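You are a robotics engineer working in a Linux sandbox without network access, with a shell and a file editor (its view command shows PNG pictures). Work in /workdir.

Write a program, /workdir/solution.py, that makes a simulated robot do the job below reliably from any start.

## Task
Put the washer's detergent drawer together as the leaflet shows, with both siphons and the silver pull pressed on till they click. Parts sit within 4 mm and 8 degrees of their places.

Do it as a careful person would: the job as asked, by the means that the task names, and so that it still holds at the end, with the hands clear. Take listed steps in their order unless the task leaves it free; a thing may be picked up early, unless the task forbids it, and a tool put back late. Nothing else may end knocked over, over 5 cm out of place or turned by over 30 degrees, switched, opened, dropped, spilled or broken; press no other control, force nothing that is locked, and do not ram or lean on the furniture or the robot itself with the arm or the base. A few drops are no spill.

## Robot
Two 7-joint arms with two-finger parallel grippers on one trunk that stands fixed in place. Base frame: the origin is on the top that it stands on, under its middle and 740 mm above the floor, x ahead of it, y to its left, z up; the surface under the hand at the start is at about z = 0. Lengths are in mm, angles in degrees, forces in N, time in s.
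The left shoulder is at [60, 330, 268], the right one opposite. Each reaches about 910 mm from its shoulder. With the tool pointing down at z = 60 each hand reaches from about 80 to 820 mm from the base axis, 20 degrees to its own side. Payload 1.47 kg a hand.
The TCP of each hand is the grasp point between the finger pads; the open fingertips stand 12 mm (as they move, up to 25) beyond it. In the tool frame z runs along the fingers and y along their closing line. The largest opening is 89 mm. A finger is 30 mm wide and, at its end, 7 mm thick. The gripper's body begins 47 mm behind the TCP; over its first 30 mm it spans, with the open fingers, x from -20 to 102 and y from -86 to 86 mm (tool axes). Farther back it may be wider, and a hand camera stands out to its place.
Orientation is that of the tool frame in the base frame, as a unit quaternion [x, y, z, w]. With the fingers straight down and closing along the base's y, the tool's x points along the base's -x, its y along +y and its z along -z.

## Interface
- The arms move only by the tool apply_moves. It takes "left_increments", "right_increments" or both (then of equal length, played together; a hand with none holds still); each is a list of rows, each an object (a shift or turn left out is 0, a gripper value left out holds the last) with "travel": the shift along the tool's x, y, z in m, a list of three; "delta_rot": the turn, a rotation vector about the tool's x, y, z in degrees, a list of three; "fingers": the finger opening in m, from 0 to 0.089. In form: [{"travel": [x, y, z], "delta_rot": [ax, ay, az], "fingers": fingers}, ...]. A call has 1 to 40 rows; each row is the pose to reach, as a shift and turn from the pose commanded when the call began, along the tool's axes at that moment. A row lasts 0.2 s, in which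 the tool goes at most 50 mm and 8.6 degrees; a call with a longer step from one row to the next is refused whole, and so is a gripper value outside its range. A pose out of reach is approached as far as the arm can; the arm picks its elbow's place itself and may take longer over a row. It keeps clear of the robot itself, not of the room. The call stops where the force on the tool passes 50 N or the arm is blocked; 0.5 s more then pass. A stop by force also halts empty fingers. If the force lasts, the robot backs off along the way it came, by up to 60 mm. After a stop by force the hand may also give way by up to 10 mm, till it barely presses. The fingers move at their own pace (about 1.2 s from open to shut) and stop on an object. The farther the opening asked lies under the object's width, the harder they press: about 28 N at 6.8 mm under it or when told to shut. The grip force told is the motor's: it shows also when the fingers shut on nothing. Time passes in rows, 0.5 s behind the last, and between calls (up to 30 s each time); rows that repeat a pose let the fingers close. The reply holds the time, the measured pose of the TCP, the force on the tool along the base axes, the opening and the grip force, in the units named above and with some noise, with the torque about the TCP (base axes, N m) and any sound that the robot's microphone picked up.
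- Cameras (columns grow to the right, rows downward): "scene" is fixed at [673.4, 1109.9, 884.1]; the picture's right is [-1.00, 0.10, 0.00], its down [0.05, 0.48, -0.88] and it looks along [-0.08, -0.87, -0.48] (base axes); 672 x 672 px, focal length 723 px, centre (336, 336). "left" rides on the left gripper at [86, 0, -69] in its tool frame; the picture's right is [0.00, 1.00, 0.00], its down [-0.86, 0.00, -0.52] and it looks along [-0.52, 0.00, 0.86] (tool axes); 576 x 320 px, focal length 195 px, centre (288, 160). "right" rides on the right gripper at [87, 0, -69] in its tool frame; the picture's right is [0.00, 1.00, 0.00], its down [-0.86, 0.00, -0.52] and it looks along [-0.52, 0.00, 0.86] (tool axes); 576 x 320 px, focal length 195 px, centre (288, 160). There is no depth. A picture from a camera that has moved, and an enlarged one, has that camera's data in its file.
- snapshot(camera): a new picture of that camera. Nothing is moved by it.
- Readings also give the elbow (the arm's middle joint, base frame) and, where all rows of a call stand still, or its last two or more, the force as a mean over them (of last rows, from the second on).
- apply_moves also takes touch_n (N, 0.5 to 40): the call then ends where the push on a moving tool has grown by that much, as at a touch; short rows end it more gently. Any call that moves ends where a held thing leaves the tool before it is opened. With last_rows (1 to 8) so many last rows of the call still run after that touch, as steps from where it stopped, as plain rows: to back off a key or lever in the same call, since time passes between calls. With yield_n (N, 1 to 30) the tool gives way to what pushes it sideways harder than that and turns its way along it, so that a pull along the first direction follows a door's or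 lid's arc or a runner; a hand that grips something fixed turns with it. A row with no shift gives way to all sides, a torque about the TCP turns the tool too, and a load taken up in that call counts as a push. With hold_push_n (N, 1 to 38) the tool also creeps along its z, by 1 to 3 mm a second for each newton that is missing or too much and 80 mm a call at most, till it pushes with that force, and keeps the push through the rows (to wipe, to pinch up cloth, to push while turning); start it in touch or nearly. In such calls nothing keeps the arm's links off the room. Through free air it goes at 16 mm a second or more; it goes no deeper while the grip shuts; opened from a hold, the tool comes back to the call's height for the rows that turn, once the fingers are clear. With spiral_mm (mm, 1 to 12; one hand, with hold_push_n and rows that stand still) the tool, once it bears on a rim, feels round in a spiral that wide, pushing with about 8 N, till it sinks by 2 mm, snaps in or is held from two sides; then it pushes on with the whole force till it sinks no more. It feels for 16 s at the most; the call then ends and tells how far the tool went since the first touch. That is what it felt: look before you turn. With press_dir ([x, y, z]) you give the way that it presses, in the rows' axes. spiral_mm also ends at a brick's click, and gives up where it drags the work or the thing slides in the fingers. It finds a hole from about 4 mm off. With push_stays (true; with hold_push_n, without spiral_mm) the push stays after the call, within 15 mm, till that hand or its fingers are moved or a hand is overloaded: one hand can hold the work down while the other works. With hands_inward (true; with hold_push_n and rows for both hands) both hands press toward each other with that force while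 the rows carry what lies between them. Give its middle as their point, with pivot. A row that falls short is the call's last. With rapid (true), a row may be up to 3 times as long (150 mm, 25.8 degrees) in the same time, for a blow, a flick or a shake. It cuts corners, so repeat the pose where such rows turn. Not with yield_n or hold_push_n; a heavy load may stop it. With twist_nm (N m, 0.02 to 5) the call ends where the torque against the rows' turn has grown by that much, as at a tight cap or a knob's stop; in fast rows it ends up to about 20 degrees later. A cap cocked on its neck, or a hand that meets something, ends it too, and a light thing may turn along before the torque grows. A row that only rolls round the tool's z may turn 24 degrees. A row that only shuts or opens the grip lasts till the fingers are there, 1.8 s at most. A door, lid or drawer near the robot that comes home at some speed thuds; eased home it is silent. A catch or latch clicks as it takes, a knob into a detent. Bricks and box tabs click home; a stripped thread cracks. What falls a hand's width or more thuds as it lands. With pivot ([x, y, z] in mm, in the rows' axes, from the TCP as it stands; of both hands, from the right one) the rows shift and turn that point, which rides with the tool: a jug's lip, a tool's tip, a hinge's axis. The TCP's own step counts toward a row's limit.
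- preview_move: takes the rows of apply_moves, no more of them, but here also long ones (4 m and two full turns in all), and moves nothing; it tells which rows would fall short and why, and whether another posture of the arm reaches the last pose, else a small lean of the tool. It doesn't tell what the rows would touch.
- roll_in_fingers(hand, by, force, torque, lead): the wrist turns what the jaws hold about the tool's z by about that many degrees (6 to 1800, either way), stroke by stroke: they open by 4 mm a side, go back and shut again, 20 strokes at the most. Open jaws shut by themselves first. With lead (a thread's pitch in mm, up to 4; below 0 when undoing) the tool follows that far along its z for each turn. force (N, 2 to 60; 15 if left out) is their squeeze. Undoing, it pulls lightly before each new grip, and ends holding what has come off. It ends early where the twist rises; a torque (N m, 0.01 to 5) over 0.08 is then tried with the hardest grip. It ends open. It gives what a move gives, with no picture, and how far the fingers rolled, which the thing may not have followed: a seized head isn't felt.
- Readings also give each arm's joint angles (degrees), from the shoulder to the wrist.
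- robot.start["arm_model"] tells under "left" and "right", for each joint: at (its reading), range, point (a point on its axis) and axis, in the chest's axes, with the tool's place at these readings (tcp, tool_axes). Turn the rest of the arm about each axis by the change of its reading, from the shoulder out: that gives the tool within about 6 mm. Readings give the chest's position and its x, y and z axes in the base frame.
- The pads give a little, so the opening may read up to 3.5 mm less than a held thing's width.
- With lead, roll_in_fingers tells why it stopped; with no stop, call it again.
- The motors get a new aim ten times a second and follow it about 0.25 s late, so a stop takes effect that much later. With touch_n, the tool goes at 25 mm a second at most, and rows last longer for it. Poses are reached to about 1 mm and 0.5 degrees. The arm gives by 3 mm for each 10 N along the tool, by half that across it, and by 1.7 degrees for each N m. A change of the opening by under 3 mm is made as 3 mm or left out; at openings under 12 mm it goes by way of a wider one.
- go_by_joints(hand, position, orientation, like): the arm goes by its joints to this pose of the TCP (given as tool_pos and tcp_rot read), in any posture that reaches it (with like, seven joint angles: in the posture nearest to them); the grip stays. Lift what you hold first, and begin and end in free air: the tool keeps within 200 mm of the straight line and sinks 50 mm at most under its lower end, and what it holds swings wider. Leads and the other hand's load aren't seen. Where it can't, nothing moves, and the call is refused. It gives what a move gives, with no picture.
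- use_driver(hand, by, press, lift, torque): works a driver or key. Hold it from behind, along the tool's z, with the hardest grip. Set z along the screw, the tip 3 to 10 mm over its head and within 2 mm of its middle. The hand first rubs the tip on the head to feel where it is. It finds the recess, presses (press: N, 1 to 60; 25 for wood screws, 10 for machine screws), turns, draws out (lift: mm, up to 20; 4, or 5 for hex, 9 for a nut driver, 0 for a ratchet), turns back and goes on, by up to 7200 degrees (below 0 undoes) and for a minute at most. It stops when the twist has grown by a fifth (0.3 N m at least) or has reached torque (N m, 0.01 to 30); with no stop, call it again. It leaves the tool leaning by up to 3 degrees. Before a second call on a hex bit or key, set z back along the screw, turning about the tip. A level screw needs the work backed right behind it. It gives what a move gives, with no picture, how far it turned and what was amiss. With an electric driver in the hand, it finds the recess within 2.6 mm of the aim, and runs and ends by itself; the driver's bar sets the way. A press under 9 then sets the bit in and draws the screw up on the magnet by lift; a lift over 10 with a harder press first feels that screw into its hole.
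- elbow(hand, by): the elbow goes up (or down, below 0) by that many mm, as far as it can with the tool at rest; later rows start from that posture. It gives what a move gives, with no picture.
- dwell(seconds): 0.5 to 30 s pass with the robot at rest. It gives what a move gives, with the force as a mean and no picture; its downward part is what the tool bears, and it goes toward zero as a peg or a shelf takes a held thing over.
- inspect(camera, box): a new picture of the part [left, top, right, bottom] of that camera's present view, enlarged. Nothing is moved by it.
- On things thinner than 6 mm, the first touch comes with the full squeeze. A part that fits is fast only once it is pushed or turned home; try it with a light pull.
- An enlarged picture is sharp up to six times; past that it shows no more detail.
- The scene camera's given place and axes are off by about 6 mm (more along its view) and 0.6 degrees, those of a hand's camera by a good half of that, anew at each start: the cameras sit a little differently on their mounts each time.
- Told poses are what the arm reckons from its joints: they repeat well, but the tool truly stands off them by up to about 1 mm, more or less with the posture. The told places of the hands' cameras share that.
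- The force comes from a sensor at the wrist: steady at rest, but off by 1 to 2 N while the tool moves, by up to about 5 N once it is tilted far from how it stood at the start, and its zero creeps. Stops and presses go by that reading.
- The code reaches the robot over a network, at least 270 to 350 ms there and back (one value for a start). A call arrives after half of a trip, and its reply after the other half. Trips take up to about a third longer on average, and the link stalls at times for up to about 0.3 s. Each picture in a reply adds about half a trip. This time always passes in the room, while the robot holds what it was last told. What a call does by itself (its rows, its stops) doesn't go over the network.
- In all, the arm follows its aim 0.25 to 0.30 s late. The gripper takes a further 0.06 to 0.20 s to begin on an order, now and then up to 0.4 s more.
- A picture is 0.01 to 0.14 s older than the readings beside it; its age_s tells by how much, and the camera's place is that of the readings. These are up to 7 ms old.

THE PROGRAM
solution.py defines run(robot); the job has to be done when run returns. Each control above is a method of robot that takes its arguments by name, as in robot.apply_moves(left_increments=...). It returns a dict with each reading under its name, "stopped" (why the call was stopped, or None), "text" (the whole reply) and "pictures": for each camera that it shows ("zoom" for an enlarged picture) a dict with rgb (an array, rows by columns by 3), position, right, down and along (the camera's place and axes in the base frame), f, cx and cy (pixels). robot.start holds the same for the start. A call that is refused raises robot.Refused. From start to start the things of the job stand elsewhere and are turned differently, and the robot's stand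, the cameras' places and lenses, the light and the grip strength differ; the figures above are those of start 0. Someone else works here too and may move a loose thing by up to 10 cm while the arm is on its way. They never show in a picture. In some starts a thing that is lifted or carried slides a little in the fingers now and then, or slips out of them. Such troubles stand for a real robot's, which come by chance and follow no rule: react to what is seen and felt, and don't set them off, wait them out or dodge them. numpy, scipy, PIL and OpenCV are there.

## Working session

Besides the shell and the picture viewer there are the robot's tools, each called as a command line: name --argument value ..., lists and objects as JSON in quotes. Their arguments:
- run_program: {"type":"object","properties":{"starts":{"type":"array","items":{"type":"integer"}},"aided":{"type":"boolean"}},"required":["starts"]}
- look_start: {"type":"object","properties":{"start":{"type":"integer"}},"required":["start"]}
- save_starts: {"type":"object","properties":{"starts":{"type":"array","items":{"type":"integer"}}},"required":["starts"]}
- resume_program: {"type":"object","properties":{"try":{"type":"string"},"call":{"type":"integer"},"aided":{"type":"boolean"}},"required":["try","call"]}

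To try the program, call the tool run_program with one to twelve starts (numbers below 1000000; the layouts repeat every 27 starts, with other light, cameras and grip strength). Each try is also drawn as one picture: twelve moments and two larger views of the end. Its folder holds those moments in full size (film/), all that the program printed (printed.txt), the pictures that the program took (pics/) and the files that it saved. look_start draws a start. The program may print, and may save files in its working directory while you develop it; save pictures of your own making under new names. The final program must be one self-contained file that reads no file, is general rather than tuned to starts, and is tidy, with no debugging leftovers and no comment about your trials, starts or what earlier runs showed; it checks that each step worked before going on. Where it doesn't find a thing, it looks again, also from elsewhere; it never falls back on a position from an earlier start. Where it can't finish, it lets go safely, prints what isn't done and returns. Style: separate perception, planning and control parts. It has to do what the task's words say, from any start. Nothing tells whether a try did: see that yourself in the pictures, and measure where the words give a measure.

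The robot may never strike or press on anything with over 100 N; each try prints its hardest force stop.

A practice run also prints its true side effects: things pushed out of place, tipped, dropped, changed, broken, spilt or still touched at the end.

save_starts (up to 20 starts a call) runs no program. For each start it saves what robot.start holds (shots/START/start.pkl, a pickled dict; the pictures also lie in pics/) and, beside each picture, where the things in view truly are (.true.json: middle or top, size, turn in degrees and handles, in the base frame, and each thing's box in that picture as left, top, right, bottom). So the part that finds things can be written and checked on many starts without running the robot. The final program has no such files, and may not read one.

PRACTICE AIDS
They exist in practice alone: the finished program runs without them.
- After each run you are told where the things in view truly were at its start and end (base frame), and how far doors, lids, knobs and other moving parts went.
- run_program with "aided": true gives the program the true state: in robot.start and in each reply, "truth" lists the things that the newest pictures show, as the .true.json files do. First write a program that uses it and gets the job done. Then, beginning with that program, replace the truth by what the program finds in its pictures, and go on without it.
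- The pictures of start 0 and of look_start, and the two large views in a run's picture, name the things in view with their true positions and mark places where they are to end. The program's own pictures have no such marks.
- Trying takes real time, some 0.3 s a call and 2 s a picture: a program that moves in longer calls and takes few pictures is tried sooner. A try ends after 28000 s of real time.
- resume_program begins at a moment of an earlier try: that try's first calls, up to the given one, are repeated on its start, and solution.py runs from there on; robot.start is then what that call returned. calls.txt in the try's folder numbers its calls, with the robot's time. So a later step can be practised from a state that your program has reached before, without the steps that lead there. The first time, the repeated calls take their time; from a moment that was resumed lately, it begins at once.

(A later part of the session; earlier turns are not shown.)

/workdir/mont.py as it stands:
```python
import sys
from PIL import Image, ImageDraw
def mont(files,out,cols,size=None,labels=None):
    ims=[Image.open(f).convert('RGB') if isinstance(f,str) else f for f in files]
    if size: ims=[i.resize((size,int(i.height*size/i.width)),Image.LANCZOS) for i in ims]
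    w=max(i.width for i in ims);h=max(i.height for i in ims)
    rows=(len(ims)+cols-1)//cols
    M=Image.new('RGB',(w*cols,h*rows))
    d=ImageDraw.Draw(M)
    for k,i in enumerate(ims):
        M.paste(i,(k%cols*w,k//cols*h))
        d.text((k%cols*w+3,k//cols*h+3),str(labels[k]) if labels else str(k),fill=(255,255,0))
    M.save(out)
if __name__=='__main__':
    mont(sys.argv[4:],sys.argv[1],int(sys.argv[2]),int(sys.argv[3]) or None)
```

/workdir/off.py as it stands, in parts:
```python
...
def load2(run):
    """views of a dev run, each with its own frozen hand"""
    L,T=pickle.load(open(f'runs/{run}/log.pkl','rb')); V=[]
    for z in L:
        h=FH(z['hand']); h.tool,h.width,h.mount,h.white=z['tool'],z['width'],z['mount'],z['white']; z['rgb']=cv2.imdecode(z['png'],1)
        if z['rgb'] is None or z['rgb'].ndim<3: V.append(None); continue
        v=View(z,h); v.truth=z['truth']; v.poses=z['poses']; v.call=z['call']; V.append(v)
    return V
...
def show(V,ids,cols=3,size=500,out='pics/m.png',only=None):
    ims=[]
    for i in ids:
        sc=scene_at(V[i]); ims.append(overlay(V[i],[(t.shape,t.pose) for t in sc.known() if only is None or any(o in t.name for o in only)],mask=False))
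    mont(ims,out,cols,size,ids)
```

```bash
cd /workdir && cat > t91.py <<'E'
exec(open('off.py').read())
V=load2('042_start2024')
show(V,[46,47,48,113,114,115,122,123,124],3,600,only=['sieve'])
E
OMP_NUM_THREADS=1 python t91.py
```

```text
(no output)
```

View /workdir/pics/m.png

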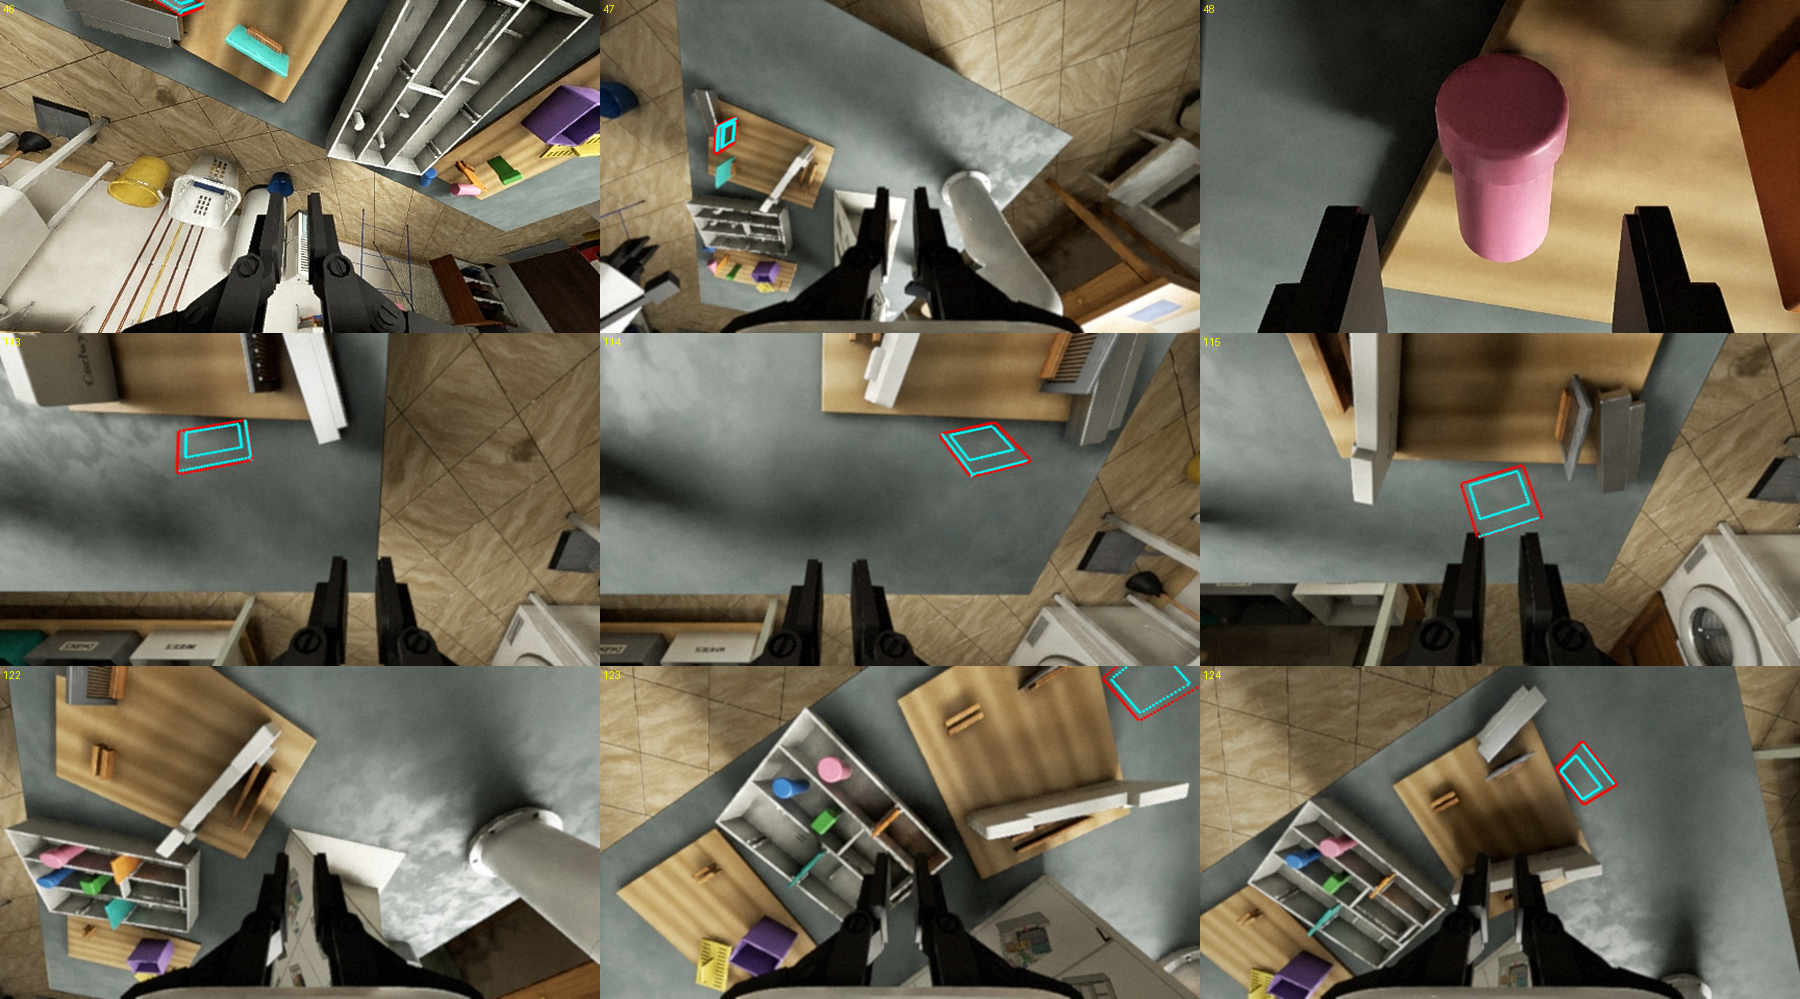

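```bash
cd /workdir && ls && wc -l src/*.py && cat src/look.py
```

```text
base.py
build.py
cadfit.py
cal13.pkl
cal8.pkl
cal8b.pkl
cal9.pkl
collect_tail.py
dev.py
dev_tail.py
e1.py
e2.py
e3.py
e4.py
e5.py
e6.py
e7.py
e8.py
e90.py
e91.py
e92.py
e93.py
e94.py
ed.py
endpics.py
f_new.txt
f_old.txt
final_ctx11a.py
final_ctx12b.py
h0.txt
h1.txt
mkset.py
mont.py
o0.txt
o1.txt
o2.txt
odd.sh
off.py
pics
plan_new1.txt
pm.py
poses13_0.pkl
poses13_17.pkl
poses13_2.pkl
poses13_20.pkl
rp.py
runs
s0.txt
s1.txt
seg.sh
sets
shots
show.sh
solution.py
src
src_ctx10a
src_ctx10b
src_ctx11a
src_ctx12a
src_ctx12b
src_ctx13a
src_ctx3
src_ctx4
src_ctx5
src_ctx6
src_ctx7a
src_ctx8a
src_ctx9a
src_ctx9b
src_pre93
start0
t1.py
t10.py
t11.py
t12.py
t13.py
t14.py
t15.py
t16.py
t17.py
t18.py
t19.py
t2.py
t20.py
t21.py
t22.py
t23.py
t24.py
t24b.py
t25.py
t26.py
t27.py
t28.py
t29.py
t3.py
t30.py
t31.py
t32.py
t33.py
t34.py
t35.py
t36.py
t37.py
t38.py
t39.py
t4.py
t40.py
t41.py
t42.py
t43.py
t44.py
t45.py
t46.py
t47.py
t48.py
t49.py
t5.py
t50.py
t51.py
t52.py
t53.py
t54.py
t55.py
t56.py
t57.py
t58.py
t58b.py
t59.py
t6.py
t60.py
t60b.py
t61.py
t62.py
t63.py
t64.py
t65.py
t66.py
t67.py
t68.py
t69.py
t7.py
t70.py
t71.py
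t72.py
t73.py
t74.py
t75.py
t76.py
t77.py
t78.py
t79.py
t8.py
t80.py
t81.py
t82.py
t83.py
t84.py
t85.py
t86.py
t87.py
t88.py
t89.py
t9.py
t90.py
t91.py
tab.py
tidy1.py
tr.py
v1.py
v2.py
ver30.py
ver38.py
   212 src/geom.py
   404 src/grasp.py
   206 src/hand.py
   329 src/job.py
    89 src/kin.py
   229 src/look.py
   266 src/parts.py
   178 src/room.py
   126 src/scene.py
   502 src/vision.py
  2541 total


class Lookout:
    """Takes the cameras where they show the things, and keeps the scene up to date."""

    def __init__(self, arms, scene):
        self.arms, self.scene = arms, scene

    def overview(self, aside=0):
        """Pictures of the whole table from high above."""
        views = []
        for hand, side in zip(self.arms.hands, (1, -1)):
            reach = self.arms.reach(hand)
            for x, y, z, pitch in ((430, 150, 480, -12), (620, 130, 450, -15), (630, 380, 440, -30)):
                camera = pose((x - aside, side * (y + aside), z), tool_down(180, pitch) @ CAMERA[:3, :3])
                tool = camera @ inverse(CAMERA)
                if self._go_to_any(reach, [(tool, reach.posture(tool)[0])]):
                    views.append(hand.picture())
        return views

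    def _go_to_any(self, reach, stations):
        """Takes the hand to the first of the stations that it gets to."""
        for tool, posture in itertools.islice(stations, 3):
            if posture is not None and reach.route(tool, posture, reach.hand.skin(NARROW)):
                self.arms.go(reach, tool, posture, NARROW)
                return True
        return False

    def circle(self, hand, thing, distance, count, variety=-0.1):
        """Takes a hand round a thing, and counts off each place from which its camera shows it."""
        reach, others, earlier = self.arms.reach(hand), self.scene.known(thing), []
        top = apply(thing.pose, thing.shape.skin)
        top = top[top[:, 2] >= np.median(top[:, 2])][::max(1, len(top) // 60)]

        def hiding(eye):
            hidden = [t.shape.pierced(apply(inverse(t.pose), eye), apply(inverse(t.pose), top + 2 * Z)) for t in others]
            return np.any(hidden, axis=0).mean() > 0.35

        for _ in range(count):
            stations = plan_view(reach, thing.middle, distance, earlier, hand.skin(NARROW), hiding, variety)
            if self._go_to_any(reach, stations):
                earlier.append(hand.tool @ CAMERA)
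                yield len(earlier)

    def around(self, thing, distance, count=3, margin=np.inf):
        """Pictures of a thing from several sides, with as much of a margin around it as the camera sees."""
        hand = self.arms.nearest(thing.middle)
        return [hand.picture(thing.middle, thing.shape.radius + margin)
                for _ in self.circle(hand, thing, distance, count)]

    def find(self, thing, views, centre=TABLE_MIDDLE, radius=550, enough=0.3):
        """Searches pictures for a thing and notes it if they bear it out well enough."""
        floors = (4, 40) if isinstance(thing, Part) and radius < 200 else (4,) if isinstance(thing, Part) else (0,)
        hints = [] if thing.pose is None else [thing.pose]
        at, share = search(thing, views, centre, radius, self.scene.known(thing), floors, hints) if views else (None, 0)
        log("find", thing.name, radius, share, [round(r[0], 2) for r in DEBUG[:4]], truth(thing, at))  # dev
        if share > enough:
            self.scene.put(thing, at)
        return share

    def calibrate(self, hand):
        """Learns from the shell how the hand's camera sits and what white looks like in it."""
        shell = self.scene.shell
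        for distance in (260, 290, 240):
            wide, close = [], []
            for _ in self.circle(hand, shell, distance, 4, 0.3):
                wide.append(hand.picture())
                if np.linalg.norm(wide[-1].camera[:3, 3] - shell.middle) > 300:
                    close.append(hand.picture(shell.middle, shell.shape.radius))
            reaches = 6, 6, 4, 4, 2.5, 2.5, 1.5, 1, 0.7, 0.5, 0.4
            at = fit(shell.shape, shell.pose, wide + close, FLAT, reaches, hands=[hand])
            shares = [support(shell.shape, at, [view])[0] for view in wide]
            log("calibrate", hand.name, shares, twist_between(np.eye(4), hand.mount), truth(shell, at))  # dev
            if len(wide) > 2 and min(shares) > 0.32 and np.mean(shares) > 0.4:
                self.scene.put(shell, at)
                whites = [view.chroma()[view.silhouette(shell.shape.solids, at, 0) & view.clear] for view in wide]
                hand.white = np.median(np.vstack(whites), axis=0)
                return wide
            hand.mount = np.eye(4)
            self.find(shell, self.around(shell, 330, 2), shell.middle, 200)
        raise Setback(f"the {hand.name} camera doesn't show the shell well")

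    def survey(self):
        """Finds everything on the table."""
        scene, overview = self.scene, []
        large = *scene.boards, scene.shell, scene.leaflet
        for aside in (0, 70):
            overview += self.overview(aside)
            if min([self.find(thing, overview, enough=0.15) for thing in large]) > 0.3:
                break
        for thing in large:
            if thing.pose is None:
                raise Setback(f"the {thing.name} isn't to be seen")
        for hand in self.arms.hands:
            self.arms.choose_home(hand)
        views = []
        for hand in reversed(self.arms.hands):
            views += self.calibrate(hand)
            for board in scene.boards:
                if hand is self.arms.nearest(board.middle):
                    views += self.around(board, 270)
        self._tell_boards_apart(views)
        self.find(scene.leaflet, overview, scene.leaflet.middle, 30)
        self.recheck(views, (*scene.boards, scene.leaflet))
        plainest_first = sorted(scene.parts, key=lambda part: (part.colour in COLOURLESS, part.colour != "white"))
        doubtful = [part for part in plainest_first if self.find(part, views, part.board.middle, 240) < 0.5
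                    and self.find(part, views, *self.workplace()) < 0.55]
        for part in doubtful:
            self.locate(part)

    def workplace(self):
        """The places around which a part is most likely to lie, and how far around them."""
        return [thing.middle for thing in (*self.scene.boards, self.scene.shell)], 280

    def _tell_boards_apart(self, views):
        boards, others = self.scene.boards, self.scene.known(*self.scene.boards)
        places = [board.middle for board in boards]
        ways = [[search(board, views, place, 40, others, (0,)) for board, place in zip(boards, order)]
                for order in (places, places[::-1])]
        log("boards", [[share for _, share in way] for way in ways])  # dev
        for board, (at, _) in zip(boards, max(ways, key=lambda way: sum(share for _, share in way))):
            board.pose = at

    def locate(self, thing, looker=None):
        """Looks closely at a thing; where it isn't, looks around that place and then farther and farther."""
        scene, loose, last = self.scene, isinstance(thing, Part), thing.pose
        for attempt in range(4):
            if attempt == 1 and last is not None:
                self.find(thing, self.around(thing, 280, margin=115), thing.middle, 170)
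            elif attempt or last is None:
                places = *scene.boards, scene.shell
                views = [view for place in places for view in self.around(place, 220 + 40 * attempt)]
                if loose and attempt < 3:
                    self.find(thing, views, *self.workplace())
                else:
                    self.find(thing, views + (self.overview() if attempt > 2 else []))
            if thing.pose is not None:
                hand, place = looker if looker and not attempt else self.arms.nearest(thing.middle), thing.middle
                if self.examine(hand, thing, attempt):
                    thing.ghosts.clear()
                    return [hand.picture(), hand.other.picture()]
                if loose and attempt:
                    thing.ghosts.append(place)
                scene.put(thing, last)
        raise Setback(f"the {thing.name} isn't to be seen")

    def examine(self, hand, thing, failures):
        """Whether enlarged pictures from several sides show a thing near where it is thought to be."""
        stations = self.circle(hand, thing, max(190, 2.2 * thing.shape.radius), 6)
        close = [hand.picture(thing.middle, thing.shape.radius + 24) for _ in itertools.islice(stations, 3)]
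        if not isinstance(thing, Part):
            return self.find(thing, close, thing.middle, 130) > 0.42
        if self.find(thing, close, thing.middle, 38) < (0.6 if failures == 0 or thing.colour == "dark" else 0.52):
            return False
        while thing.mark and (thing.carried or thing.mark == "hooks" or thing.pose[2, 2] < 0.9):
            thing.pose, sure = right_way_round(thing, thing.pose, close, self.scene.known(thing))
            if sure or not next(stations, None):
                break
            close.append(hand.picture(thing.middle, thing.shape.radius + 8))
        return True

    def recheck(self, views, things):
        """Follows those of the things that the pictures no longer show in their places."""
        for thing in things:
            share, count = support(thing.shape, thing.pose, views, self.scene.known(thing), 1.5)
            log("recheck" if count <= 40 or share >= 0.33 else "MOVED", thing.name, share, count, truth(thing, thing.pose))  # dev
            if count > 40 and share < 0.33:
                if isinstance(thing, Part):
                    self.find(thing, views, thing.middle, 130, 0.55)
                else:
                    self.locate(thing)

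    def glance(self, hand, part, play):
        """A part's pose as one picture from where the hand is corrects it, or None if it isn't there."""
        view = hand.picture(part.middle, part.shape.radius + 10)
        at, share = refit(part.shape, part.pose, view, play, self.scene.known(part))
        log("glance", part.name, share, twist_between(part.pose, at), truth(part, at))  # dev
        return at if share > 0.42 else None

    def confirm(self, hand, part):
        """Makes sure that a part still lies under the hand that has come for it, unless it is hidden from there."""
        view, others = hand.picture(part.middle, part.shape.radius + 8), self.scene.known(part)
        log("in view", support(part.shape, part.pose, [view], others)[1])  # dev
        if support(part.shape, part.pose, [view], others)[1] > 15:
            at, share = refit(part.shape, part.pose, view, (1.2, 1.2, 0.7, 0.7, 0.7, 1), others)
            log("confirm", part.name, share, twist_between(part.pose, at), truth(part, at))  # dev
            if share < 0.42:
                raise Setback("it is no longer there")
            part.pose = at

    def offered(self, taker, part):
        """The pose of the part that the other hand holds out."""
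        view = taker.picture(part.middle, part.shape.radius + 8)
        at, share = fit_offered(part, view, taker.other.tool, self.scene.known())
        log("offered", part.name, share, twist_between(part.pose, at), truth(part, at))  # dev
        if share < 0.42:
            raise Setback("the other hand doesn't see it")
        return at

    def follow(self, hand, base, target):
        """Corrects the poses of the shell and of a base that hangs on it by one picture; tells if they are there."""
        scene, shell, view = self.scene, self.scene.shell, hand.picture(target, 105)
        at, share = refit(shell.shape, shell.pose, view, (3, 3, 0.4, 0.1, 0.1, 0.7), scene.known(shell), reach=6)
        log("follow shell", share, twist_between(shell.pose, at), truth(shell, at))  # dev
        if share > 0.28 and base is not shell:
            scene.put(shell, at)
            at, share = fit_hung(base, view, scene.known(base))
            log("follow", base.name, share, twist_between(base.pose, at), truth(base, at))  # dev
        if share > 0.28:
            scene.put(base, at)
        return share > 0.28

    def held(self, hand):
        """Where the tool is in the frame of the part that it holds."""
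        part, grip = hand.part, hand.grip
        view = hand.picture(part.middle, part.shape.radius + 4)
        hold, share = fit_held(part, view, grip.hold, grip.pinch.spot, self.scene.known())
        log("held", share, hand.width, twist_between(inverse(grip.hold) @ pose(part.shape.middle), inverse(hold) @ pose(part.shape.middle)), truth(part, view.tool @ inverse(hold)))  # dev
        if not hand.pinches(grip.width):
            raise Setback("it is no longer in the fingers")
        if share < 0.45:
            return grip.hold
        distance, by = gap(hold, grip.hold)
        if by > 20:
            hand.bear(part, replace(grip, hold=hold, mishaps=grip.mishaps + 2))
            raise Setback("it has swung round in the fingers")
        if distance > 2 or by > 4:
            hand.bear(part, replace(grip, hold=hold))
        return hold @ inverse(view.tool) @ hand.tool
```

```bash
cd /workdir && cat src/vision.py
```

```text
# ======================================================================================================================
# Perception
# ======================================================================================================================
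FAINT_EDGE = 0.04
# How far a guessed pose may be off, in shifts and turns: of a camera's mount, of a part, of a thing flat on the table.
MOUNT_PLAY = (5, 5, 5, 0.5, 0.5, 0.5)
LOOSE = (8, 8, 8, 12, 12, 12)
FLAT = (8, 8, 0.01, 0.01, 0.01, 5)
# Hue, its spread, and the saturations at which a colour begins and is full.
HUES = {"pink": (20, 20, 0.08, 0.2), "purple": (68, 18, 0.1, 0.25), "blue": (138, 22, 0.15, 0.3),
        "teal": (190, 16, 0.15, 0.3), "green": (232, 16, 0.15, 0.35), "yellow": (277, 9, 0.25, 0.5),
        "orange": (298, 12, 0.45, 0.75), "wood": (300, 20, 0.08, 0.18)}
COLOURLESS = {"white", "silver", "dark"}


def _ramp(value, zero, one):
    return np.clip((value - zero) / (one - zero), 0, 1)


class View:
    """A picture from a hand's camera, whose told place is corrected by that hand's `mount`."""

    def __init__(self, picture, hand):
        self.f, self.centre = picture["f"], np.array([picture["cx"], picture["cy"]]) - 0.5
        axes = np.array([picture["right"], picture["down"], picture["along"]]).T
        self.told = pose(picture["position"], Rotation.from_matrix(axes).as_matrix())
        self.rgb, self.size = picture["rgb"], np.array(picture["rgb"].shape[1::-1])
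        # The fingers keep their place in the picture, whereas the arm's reading of the tool strays by a millimetre.
        self.hand, self.tool, self.other_arm = hand, self.told @ inverse(CAMERA), []
        self.gripper = Thing("gripper", gripper_shape(round(hand.width)), "dark", pose=self.tool)
        self.loads = [replace(hand.part)] if hand.part else []
        if other := hand.other:
            self.loads.append(Thing("other hand", hand_shape(round(other.width)), "dark", pose=other.tool))
            self.other_arm = [Box(*np.add.outer(ball, (-55, 55))) for ball in other.arm.forward(other.joints)[1][:9]]
        self._masked_with = self._clear = None

    @property
    def camera(self):
        return self.told @ self.hand.mount

    def project(self, points):
        q = apply(inverse(self.camera), points)
        return self.centre + self.f * q[..., :2] / np.maximum(q[..., 2:], 8)

    def depth(self, points):
        return apply(inverse(self.camera), points)[..., 2]

    def grain(self, point):
        """The size of a pixel at this point."""
        return max(self.depth(point), 40) / self.f

    def _corners(self, points):
        return np.clip(self.project(points), -9000, 9000).round().astype(np.int32)

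    def silhouette(self, solids, at, margin):
        mask = np.zeros(self.size[::-1], np.uint8)
        for solid in solids:
            points = apply(at, solid.skin(400.0))
            if self.depth(points).min() < 8:
                points = apply(at, solid.skin(15.0))
                points = points[self.depth(points) > 8]
            if not len(points):
                continue
            hull = cv2.convexHull(self._corners(points))
            cv2.fillConvexPoly(mask, hull, 1)
            cv2.polylines(mask, [hull], True, 1, 1 + 2 * int(margin))
        return mask > 0

    def drawing(self, thing):
        """Where the thing's edges run in the picture."""
        mask = np.zeros(self.size[::-1], np.uint8)
        points, tangents, *_ = thing.shape.visible_edges(apply(inverse(thing.pose), self.camera[:3, 3]))
        ends = points[:, None] + 0.6 * thing.shape.step * np.stack([tangents, -tangents], 1)
        return cv2.polylines(mask, self._corners(apply(thing.pose, ends)), False, 1, 1 + int(self.f / 150)) > 0

    @property
    def clear(self):
        """Where neither the gripper nor the other arm covers the picture."""
        if self._masked_with is not self.hand.mount:
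            covered = self.silhouette(self.gripper.shape.solids, self.tool, 2 + self.f / 100)
            covered |= self.silhouette(self.other_arm, np.eye(4), 0)
            self._masked_with, self._clear = self.hand.mount, ~covered
        return self._clear

    def tones(self):
        return np.log(cv2.GaussianBlur(self.rgb.astype(np.float32), (0, 0), 0.8) + 20)

    def chroma(self):
        """Red and blue against green."""
        return self.tones[..., ::2] - self.tones[..., 1:2]

    def likeness(self, colour):
        """How well each pixel has a colour, from 0 to 1."""
        red, blue = cv2.split(self.chroma() - self.hand.white)
        saturation, hue = cv2.cartToPolar(red, blue, angleInDegrees=True)
        if colour in HUES:
            middle, spread, faint, full = HUES[colour]
            off = np.abs((hue - middle + 180) % 360 - 180)
            return _ramp(off, 1.5 * spread, spread) * _ramp(saturation, faint, full)
        light = self.tones[..., 1] - np.percentile(self.tones[::4, ::4, 1], 60)
        if colour == "dark":
            return _ramp(light, 0.35, -0.1) * _ramp(saturation, 0.45, 0.2)
        return _ramp(saturation, 0.28, 0.14) * _ramp(light, -0.6, 0.3)

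    def grain_lines(self):
        """Each pixel's edge as a vector of twice its angle, so that clutter cancels out in a blur."""
        gx, gy = (cv2.Sobel(self.tones, cv2.CV_32F, *order, scale=1 / 8) for order in ((1, 0), (0, 1)))
        xx, yy, xy = (cv2.transform(a * b, np.ones((1, 3))) for a, b in ((gx, gx), (gy, gy), (gx, gy)))
        return np.dstack([xx - yy, 2 * xy]) / (xx + yy + (2 * FAINT_EDGE) ** 2)[..., None]

    def shows(self, points):
        """Which points lie in the picture and clear of the gripper; at the fingers they may be in front of it."""
        pixels, local = self.project(points), apply(inverse(self.tool), points)
        x, y = np.clip(pixels.round(), 0, self.size - 1).astype(int).T
        clear = self.clear[y, x]
        doubtful = ~clear & (np.abs(local) < (70, 100, 75)).all(axis=1)
        if doubtful.any():
            eye = apply(inverse(self.tool), self.camera[:3, 3])
            clear[doubtful] = ~self.gripper.shape.pierced(eye, local[doubtful] + 1.5 * (X + Z))
            clear[doubtful] &= ~self.gripper.shape.pierced(eye, local[doubtful] - 1.5 * (X + Z))
        return clear & ((pixels > 2) & (pixels < self.size - 3)).all(axis=1)


def _sample(image, pixels):
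    return cv2.remap(image, pixels.astype(np.float32), None, cv2.INTER_LINEAR, borderMode=cv2.BORDER_REPLICATE)


@dataclass
class Match:
    """Points on a thing's edges, their normals in the picture, and how far off and how plain its edges are there."""
    view: View
    points: np.ndarray
    normals: np.ndarray
    offsets: np.ndarray
    strengths: np.ndarray
    outline: np.ndarray


def match_edges(view, shape, at, reach, others):
    """Looks for the picture's edges within about `reach` mm of those that the shape would show at this pose."""
    eye = view.camera[:3, 3]
    points, tangents, outward, outline, index = shape.visible_edges(apply(inverse(at), eye))
    keep = view.shows(apply(at, points))
    for other in (*others, *view.loads):
        if keep.any() and other.shape is not shape:
            local = inverse(other.pose)
            keep[keep] = ~other.shape.pierced(apply(local, eye), apply(local @ at, points[keep]))
    if not keep.any():
        return None
    points, tangents, outward = apply(at, points[keep]), tangents[keep] @ at[:3, :3].T, outward[keep] @ at[:3, :3].T
    pixels = view.project(points)
    along = unit(view.project(points + 0.1 * tangents) - pixels)
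    normals = along[:, ::-1] * (1, -1)
    normals *= np.sign(((view.project(points + 0.1 * outward) - pixels) * normals).sum(1))[:, None]
    sigma = max(reach / view.grain(points.mean(axis=0)), 1.0)
    steps = np.arange(-int(2.5 * sigma + 3), int(2.5 * sigma + 3) + 1)
    lines = pixels[:, None] + steps[:, None] * normals[:, None]
    profiles = sum(_sample(view.tones, lines + k * along[:, None]) for k in (-2.5, 0, 2.5)) / 3
    change, steps = (profiles[:, 2:] - profiles[:, :-2]) / 2, steps[1:-1]
    slope = np.linalg.norm(change, axis=2)
    if shape.pale:
        faces = shape.edges[index[keep], 6:12].reshape(-1, 2, 3) @ at[:3, :3].T
        brighter = ((view.project(points - 0.1 * faces.sum(axis=1) * (1, 1, 0)) - pixels) * normals).sum(1)
        slope *= change.sum(axis=2) * (brighter * (faces[..., 2].max(axis=1) > 0.95))[:, None] >= 0
    peaks = np.zeros_like(slope)
    peaks[:, 1:-1] = slope[:, 1:-1] * ((slope[:, 1:-1] >= slope[:, 2:]) & (slope[:, 1:-1] > slope[:, :-2]))
    plain = peaks ** 2 / (peaks ** 2 + FAINT_EDGE ** 2)
    merit = np.sqrt(plain * peaks / (peaks + 0.2)) * np.exp(-0.5 * (steps / sigma) ** 2)
    best = np.clip(merit.argmax(axis=1), 1, len(steps) - 2)
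    rows = np.arange(len(best))
    a, b, c = (slope[rows, best + k] for k in (-1, 0, 1))
    offsets = steps[best] + np.clip(0.5 * (a - c) / np.minimum(a - 2 * b + c, -1e-6), -1, 1)
    return Match(view, points, normals, offsets, plain[rows, best], outline[keep])


def _jacobians(match, pivot):
    """How the edge points move along their normals (in pixels) with a twist of the thing, and of the camera."""
    camera = match.view.camera
    q = apply(inverse(camera), match.points)
    n = match.normals
    g = np.c_[n, -(n * q[:, :2]).sum(1) / q[:, 2]] * match.view.f / q[:, 2:]
    world = g @ camera[:3, :3].T
    return np.c_[world, np.radians(cross(match.points - pivot, world))], -np.c_[g, np.radians(cross(q, g))]


def _solve(jacobian, offsets, weights, noise, stiffness, pull):
    """The step that best explains the offsets, with little heed to those far off, against a Gaussian prior."""
    step = np.zeros(len(pull))
    for _ in range(5):
        heed = weights / (1 + ((offsets - jacobian @ step) / noise) ** 2) ** 2 / noise ** 2
        step = np.linalg.solve(jacobian.T @ (jacobian * heed[:, None]) + stiffness,
                               jacobian.T @ (heed * offsets) + stiffness @ pull)
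    return step


def fit(shape, guess, views, play, reaches, others=(), axes=np.eye(3), hands=(), trust=np.inf):
    """Moves a shape from a guessed pose onto the pictures' edges, and corrects the mounts of `hands` along with it.

    `play` tells how far the guess may be off, in shifts and turns along `axes`. A picture counts as no more than
    `trust` separate measurements.
    """
    at, centre = guess, pose(shape.middle)
    frame = np.kron(np.eye(2), axes)
    stiffness = np.diag(np.r_[np.zeros(6), np.tile(1 / np.array(MOUNT_PLAY) ** 2, len(hands))])
    stiffness[:6, :6] = frame @ np.diag(1 / np.array(play, float) ** 2) @ frame.T
    for reach in reaches:
        matches = [m for m in (match_edges(view, shape, at, reach, others) for view in views) if m]
        if not matches:
            break
        pivot, rows, noise = apply(at, shape.middle), [], []
        for m in matches:
            by_thing, by_camera = _jacobians(m, pivot)
            rows.append(np.hstack([by_thing] + [by_camera * (hand is m.view.hand) for hand in hands]))
            noise.append(np.full(len(by_thing), np.hypot(0.8 * reach / m.view.grain(pivot), 0.7)))
        pull = np.concatenate([twist_between(at @ centre, guess @ centre)]
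                              + [twist_between(np.eye(4), inverse(hand.mount)) for hand in hands])
        weights = np.concatenate([m.strengths * min(0.3, trust / (m.strengths.sum() + 1)) for m in matches])
        step = _solve(np.vstack(rows), np.concatenate([m.offsets for m in matches]), weights, np.concatenate(noise),
                      stiffness, pull)
        at = nudged(at @ centre, step[:6]) @ inverse(centre)
        for hand, twist in zip(hands, step[6:].reshape(-1, 6)):
            hand.mount = hand.mount @ nudged(np.eye(4), twist)
    return at


def support(shape, at, views, others=(), reach=0.5):
    """The share of the shape's edges in view that the pictures bear out, and how many samples were in view."""
    hits, weights = 0.0, 0.0
    for view in views:
        m = match_edges(view, shape, at, reach, others)
        if m:
            sigma = np.hypot(reach / view.grain(m.points.mean(axis=0)), 0.6)
            weight = np.where(m.outline, 1.0, 0.5)
            hits += (weight * m.strengths * np.exp(-0.5 * (m.offsets / sigma) ** 2)).sum()
            weights += weight.sum()
    return hits / (weights + 5), weights


def _blur(layers, sigma):
    """Blurred maps of edge vectors with the colour's gradient, and of colour with openness; and their shrinkage."""
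    shrink = 2 ** int(np.clip(np.log2(sigma / 1.5), 0, 4))
    small = cv2.resize(layers, None, fx=1 / shrink, fy=1 / shrink, interpolation=cv2.INTER_AREA)
    small = cv2.GaussianBlur(small, (0, 0), sigma / shrink)
    lines = small[..., :2] * max(1.0, 0.7 * sigma)
    lines /= np.maximum(np.hypot(lines[..., :1], lines[..., 1:]), 1)
    colour = small[..., 2] / np.maximum(small[..., 3], 0.05)
    slope = [-2.5 * sigma / shrink * g * small[..., 3] for g in np.gradient(colour)[::-1]]
    return np.dstack([lines] + slope).astype(np.float32), small[..., 2:].copy(), shrink


class Probe:
    """Scores many poses of a thing at once, by blurred maps of the pictures' edges and of the thing's colour."""

    def __init__(self, thing, views, others):
        self.thing, self.views, self.maps = thing, views, [{} for _ in views]
        shape = thing.shape
        seen = np.zeros(len(shape.edges))
        for rest, (a, b) in itertools.product(thing.rests, ((0, 0.1), (1, 0.3), (-1, -0.3), (0.3, -1), (-0.3, 1))):
            seen[shape.visible_edges(shape.middle + 900 * rest.T @ (0.7 * a, 0.7 * b, 1))[4]] += 1
        rng = np.random.default_rng(0)
        often = np.argsort(rng.random(len(seen)) ** (1 / (seen + 1e-6)))[-int(70 + shape.radius):]
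        e, self.coarse = np.vstack([shape.edges[often], *shape.stripes]), len(often)
        tangents, n1, n2, self.sides = e[:, 3:6], e[:, 6:9], e[:, 9:12], e[:, 13].astype(np.float32)
        points = e[:, :3] + 0.7 * e[:, 12:13] * (n1 + n2) * (self.sides == 0)[:, None]
        bulge = ((shape.skin @ unit(n1 + n2).T).max(axis=0) - (points * unit(n1 + n2)).sum(1))
        self.on_hull = ((bulge < 4) | (self.sides != 0)).astype(np.float32)
        self.limbs = (e[:, 12] * self.sides).astype(np.float32)
        self.points = np.c_[points, np.ones(len(e))].T.astype(np.float32)
        self.lines = np.c_[cross(points, tangents), tangents].T.astype(np.float32)
        self.faces = [np.c_[n, -(n * points).sum(1)].T.astype(np.float32) for n in (n1, n2, cross(n1 + n2, tangents))]
        body = shape.skin[rng.choice(len(shape.skin), 24)]
        self.body = np.c_[shape.middle + 0.9 * (body - shape.middle), np.ones(24)].T.astype(np.float32)
        self.layers = [self._layers(view, others) for view in views]

    def _layers(self, view, others):
        """Maps of the edges and the colour that no known thing accounts for, and of where the thing could show."""
        free, edges, colour = view.clear.copy(), view.grain_lines(), view.likeness(self.thing.colour)
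        for other in (t for t in (*others, *view.loads) if t.shape is not self.thing.shape):
            colours, may_hold_it = {other.colour, self.thing.colour}, other.name == "shell" and self.thing.carried
            if other.name == "leaflet" or other in view.loads or colours == {"wood"}:
                free &= ~view.silhouette(other.shape.solids, other.pose, 1)
            elif len(colours) == 1 or (colours <= COLOURLESS and not may_hold_it):
                colour *= ~view.silhouette(other.shape.solids, other.pose, 1)
            if other.colour != "wood" or self.thing.carried:
                edges *= ~view.drawing(other)[..., None]
        return np.dstack([edges, colour, np.ones(free.shape, np.float32)]) * free[..., None]

    def _blurred(self, k, sigma):
        """A view's maps at about this blur; the last two are kept."""
        sigma, kept = 1.3 ** round(np.log(max(sigma, 1.0)) / np.log(1.3)), self.maps[k]
        kept[sigma] = kept.pop(sigma, None) or _blur(self.layers[k], sigma)
        if len(kept) > 2:
            del kept[next(iter(kept))]
        return kept[sigma]

    def _pixels(self, view, q, shrink):
        scale = view.f / shrink / np.maximum(q[:, 2], 30)
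        cx, cy = ((view.centre + 0.5) / shrink - 0.5).tolist()
        return q[:, 0] * scale + cx, q[:, 1] * scale + cy, scale

    def _view_sums(self, k, poses, blur):
        view = self.views[k]
        local = (inverse(view.camera) @ poses)[:, :3].astype(np.float32)
        rot, shift = local[..., :3], local[..., 3]
        grain = max(np.median(shift[:, 2]), 60) / view.f
        lines, colours, shrink = self._blurred(k, blur / grain)
        x, y, scale = self._pixels(view, (local.reshape(-1, 4) @ self.points).reshape(len(poses), 3, -1), shrink)
        skew = cross(shift[:, None], rot.transpose(0, 2, 1)).transpose(0, 2, 1)
        nx, ny = (np.c_[rot[:, i], skew[:, i]] @ self.lines for i in (0, 1))
        norm = 1 / (np.hypot(nx, ny) + 1e-3)
        nx, ny = nx * norm, ny * norm
        eye = np.c_[-np.einsum("nij,ni->nj", rot, shift), np.ones(len(poses), np.float32)]
        f1, f2, outward = (eye @ face for face in self.faces)
        limb = self.sides != 0
        x, y = x + nx * self.limbs * scale, y + ny * self.limbs * scale
        found = cv2.remap(lines, x, y, cv2.INTER_LINEAR)
        free = cv2.remap(colours, x, y, cv2.INTER_LINEAR)[..., 1]
        shown, rim = limb | (f1 > 0) | (f2 > 0), (limb | (f1 * f2 < 0)) * self.on_hull
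        agree = (found[..., 0] * (nx * nx - ny * ny) + found[..., 1] * 2 * nx * ny) * shown
        contrast = (found[..., 2] * nx + found[..., 3] * ny) * np.where(limb, self.sides, np.sign(outward)) * rim
        x, y, _ = self._pixels(view, (local.reshape(-1, 4) @ self.body).reshape(len(poses), 3, -1), shrink)
        fill = cv2.remap(colours, x, y, cv2.INTER_LINEAR)
        resolved = slice(self.coarse if grain > 1.1 else None)
        return np.array([[a[:, resolved].mean(axis=1) for a in sums] for sums in (
            (agree, contrast, fill[..., 0]), (free * shown + 0.07, free * rim + 0.03, fill[..., 1] + 0.1))])

    def scores(self, poses, blur):
        sums = np.zeros((2, 3, len(poses)))
        middles = poses[:, :3, :3] @ self.thing.shape.middle + poses[:, :3, 3]
        for k, view in enumerate(self.views):
            beyond = (np.abs(view.project(middles) - view.size / 2) - view.size / 2).max(axis=1)
            shown = np.flatnonzero(beyond < 0.5 * self.thing.shape.radius * view.f / 300)
            for rows in np.array_split(shown, len(shown) // 800 + 1) if len(shown) else ():
                sums[..., rows] += self._view_sums(k, poses[rows], blur)
        heed = (0.8, 0.1, 0.1) if self.thing.colour in ("silver", "dark") else (0.45, 0.3, 0.25)
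        doubt = np.array([[0.3], [0.12], [0.5]]) * max(1, len(self.views) / 5)
        sunk = np.maximum(-3 - (poses[:, 2].astype(np.float32) @ self.points).min(axis=1), 0)
        return heed @ (sums[0] / (sums[1] + doubt)) - sunk / 80

    def tint(self, at):
        """How much of the thing's colour shows where the upper half of it would be."""
        points = apply(at, self.body[:3].T)
        points = points[points[:, 2] >= np.median(points[:, 2])]
        sums = sum(_sample(layers, view.project(points)[None])[0, view.shows(points), 2:].sum(axis=0)
                   for view, layers in zip(self.views, self.layers))
        return sums[0] / (sums[1] + 1)

    def interest(self, points):
        """How much of the thing's colour, with edges to it, shows around each point."""
        total, seen = np.zeros(len(points)), np.full(len(points), 0.5)
        for view, layers in zip(self.views, self.layers):
            near = cv2.dilate(layers[..., 2].copy(), np.ones((3, 3), np.uint8))
            marks = np.dstack([np.hypot(layers[..., 0], layers[..., 1]) * near, layers[..., 3]])
            pixels = view.project(points)
            inside = view.shows(points)
            if inside.any():
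                size = 3 + int(1.6 * self.thing.shape.radius / view.grain(points[inside].mean(axis=0)))
                x, y = pixels[inside].astype(int).T
                marks = cv2.blur(marks, (size, size))[y, x]
                total[inside] += marks[:, 0]
                seen[inside] += marks[:, 1]
        return total / seen

    def climb(self, poses, blur, freedoms):
        """One step uphill for each pose, in those of its shifts and turns that are free."""
        middle, rows = self.thing.shape.middle, np.arange(len(poses))
        stride = 0.6 * blur * np.repeat([1, np.degrees(1.4 / self.thing.shape.radius)], 3)

        def moved(steps):
            twists = steps * stride
            out = np.repeat(poses[:, None], steps.shape[1], axis=1)
            spins = Rotation.from_rotvec(twists[..., 3:].reshape(-1, 3), degrees=True).as_matrix()
            out[..., :3, :3] = spins.reshape(len(poses), -1, 3, 3) @ out[..., :3, :3]
            out[..., :3, 3] += twists[..., :3] + (poses[:, None, :3, :3] - out[..., :3, :3]) @ middle
            return out, self.scores(out.reshape(-1, 4, 4), blur).reshape(len(poses), -1)

        axes = np.eye(6)[list(freedoms)]
        near, near_scores = moved(np.tile(np.vstack([axes, -axes]), (len(poses), 1, 1)))
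        uphill = unit((near_scores[:, :len(axes)] - near_scores[:, len(axes):]) @ axes)
        far, far_scores = moved(uphill[:, None] * np.array([0, 0.5, 1.2, 2.2])[:, None])
        scores = np.c_[near_scores, far_scores]
        best = scores.argmax(axis=1)
        return np.concatenate([near, far], axis=1)[rows, best], scores[rows, best]


def _distinct(thing, poses, scores, apart, count):
    """The best poses that differ from each other in place or turn."""
    order = np.argsort(-scores)[:4000]
    poses, kept = poses[order], []
    middles = poses[:, :3, :3] @ thing.shape.middle + poses[:, :3, 3]
    while len(poses) and len(kept) < count:
        kept.append(poses[0])
        axis, roll = poses[:, :3, 2] @ poses[0, :3, 2], poses[:, :3, 0] @ poses[0, :3, 0]
        roll = roll if thing.twins == 1 else np.abs(roll) if thing.twins == 2 else axis
        other = (np.linalg.norm(middles - middles[0], axis=1) > apart) | (np.minimum(axis, roll) < 0.92)
        poses, middles = poses[other], middles[other]
    return np.array(kept)


def _laid(thing, at, floors):
    """The pose eased into the nearest way of lying, on each of the floors."""
    rot = thing.eased(at)
    level = pose(apply(at, thing.shape.middle) - rot @ thing.shape.middle, rot)
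    lowest = apply(level, thing.shape.skin)[:, 2].min()
    return [shifted(level, (floor - lowest) * Z) for floor in floors if abs(floor - lowest) < 7]


def _off_support(points, known):
    """How deep the points reach into the table or a board, or how far they float, beyond a small error.

    Outside of all known things the table may end, so that a part's lower half can hang below its level there.
    """
    heights, extent = points[:, 2].copy(), np.vstack([apply(t.pose, t.shape.skin) for t in known])
    for board in (t for t in known if t.colour == "wood"):
        heights -= BOARD_TOP * (np.abs(apply(inverse(board.pose), points)) < board.shape.high - 4)[:, :2].all(axis=1)
    if heights.min() < 4:
        amid = ((points > extent.min(axis=0)) & (points < extent.max(axis=0)))[:, :2].all(axis=1)
        return max(-heights[amid | (heights >= np.median(heights))].min() - 2.5, 0)
    return max(min([heights.min()] + [t.shape.distance(apply(inverse(t.pose), points)).min() for t in known]) - 4, 0)


def _peaks(probe, starts, blur, freedoms, count):
    """The poses that the probe rates best after climbing from the most promising starts."""
    poses = _distinct(probe.thing, starts, probe.scores(starts, blur), 2.2 * blur, 24 + 2 * count)
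    for shrink, spare in ((1, 4), (0.7, 2.2), (0.5, 1), (0.35, 0.4), (0.22, 0)):
        for _ in range(3):
            poses, scores = probe.climb(poses, shrink * blur, freedoms)
        scores += 0.7 * probe.scores(poses, blur)
        poses = _distinct(probe.thing, poses, scores, blur, int(count + max(count, 8) * spare))
    return list(poses)


def _candidates(probe, cells, ways, blur, freedoms, count):
    """The poses that the probe rates best, starting from each way of lying on each cell."""
    thing, shape, starts = probe.thing, probe.thing.shape, []
    for way in ways:
        sweep = 360 / thing.twins if abs(way[2, 2]) > 0.99 else 360
        lift = ((shape.middle - shape.skin) @ way[2]).max()
        for yaw in np.arange(0, sweep, np.degrees(1.4 * blur / shape.radius)):
            poses = np.tile(pose(rot=turn(Z, yaw) @ way), (len(cells), 1, 1))
            poses[:, :3, 3] = cells + lift * Z - poses[0, :3, :3] @ shape.middle
            starts.append(poses)
    return _peaks(probe, np.concatenate(starts), blur, freedoms, count)


def search(thing, views, centres, radius, known, floors=(5,), hints=()):
    """The pose of a thing within `radius` of one of the `centres` that the pictures bear out best, and its support."""
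    shape, loose, carried, probe = thing.shape, isinstance(thing, Part), thing.carried, Probe(thing, views, known)
    blur = float(np.clip(shape.radius / 7, 4, 14))
    centres = np.atleast_2d(centres)[:, :2]
    spans = [np.arange(along.min() - radius, along.max() + radius + 1, 1.4 * blur) for along in centres.T]
    cells = np.stack(np.meshgrid(*spans, floors), -1).reshape(-1, 3)
    cells = cells[np.linalg.norm(cells[:, None, :2] - centres, axis=2).min(axis=1) <= radius]
    ghosts = np.reshape(thing.ghosts[-4:] if radius > 150 else (), (-1, 3))

    def haunted(points):
        return (np.linalg.norm((points[..., None, :] - ghosts)[..., :2], axis=-1) < 35).any(axis=-1)

    cells = cells[~haunted(cells)]
    cells[:, 0] = np.maximum(cells[:, 0], 100)  # in front of the robot
    interest = probe.interest(cells + shape.middle[2] * Z)
    order = np.argsort(-interest)
    ends = [min(most, (interest >= share * interest.max()).sum()) for share, most in ((0.4, 2500), (0.2, 5000))]
    cells, faint = cells[order[:ends[0]]], cells[order[ends[0]:ends[1]]]
    poses = _candidates(probe, cells, thing.rests, blur, range(6) if loose else (0, 1, 5), 10 if loose else 5)
    if thing.colour == "silver" and len(faint):  # a mirror may show dark
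        poses += _candidates(probe, faint, thing.rests, blur, range(6), 10)
    if carried and radius < 50:  # it may have fallen: each way of lying, and of leaning on something, gets its chance
        for rest in thing.rests:
            poses += _candidates(probe, cells, [rest], blur, (0, 1, 2, 5), 3)
            poses += _candidates(probe, cells, [turn(axis, 30) @ rest for axis in (X, -X, Y, -Y)], blur, range(6), 2)

    def tried(guess, reaches):
        at = fit(shape, guess, views, LOOSE if loose else FLAT, reaches, known)
        share, count = support(shape, at, views, known)
        rank = (share + probe.scores(at[None], 1.5)[0]) * (count + 1) ** 0.1
        if not loose:
            return rank, at, share
        # Most parts stand upright, few lean on something, and one that is in its seat shows less of itself.
        resting = angle(at[2, :3], thing.eased(at)[2]) < 5
        likely = 0.12 * (at[2, 2] > 0.98) + 0.08 * resting + 0.35 * (carried and thing.engaged(at))
        doubt = _off_support(apply(at, shape.skin), known) / 20 + (thing.colour in HUES) * max(0.4 - probe.tint(at), 0)
        return rank + likely - doubt - haunted(apply(at, shape.middle)), at, share - doubt

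    if not loose:
        hints = [pose(at[:3, 3] * (1, 1, 0), turn(Z, yaw_of(at))) for at in hints]
    if carried:
        hints = [*hints, *(thing.base.pose @ pose(thing.seat + k * thing.lead_in / 4 * Z) for k in range(3))]
    results = sorted((tried(guess, (2, 1.4, 1, 0.7, 0.5)) for guess in [*poses, *hints]), key=lambda r: -r[0])
    if loose:
        best = results[0][1]
        beside = [shifted(best, side * axis * shape.radius / 13) for side in SIDES for axis in best[:3, :3].T]
        results += [tried(guess, (2, 1.4, 1, 0.7, 0.5)) for guess in (*beside, best @ pose(rot=turn(Z, 180)))]
        laid = [guess for _, at, _ in results[:3] for guess in _laid(thing, at, (0, BOARD_TOP))]
        results += [tried(guess, (1, 0.7, 0.5, 0.4)) for guess in laid]
    DEBUG[:] = sorted(results, key=lambda r: -r[0])  # dev
    return max(results, key=lambda r: r[0])[1:]
DEBUG = []  # dev
```

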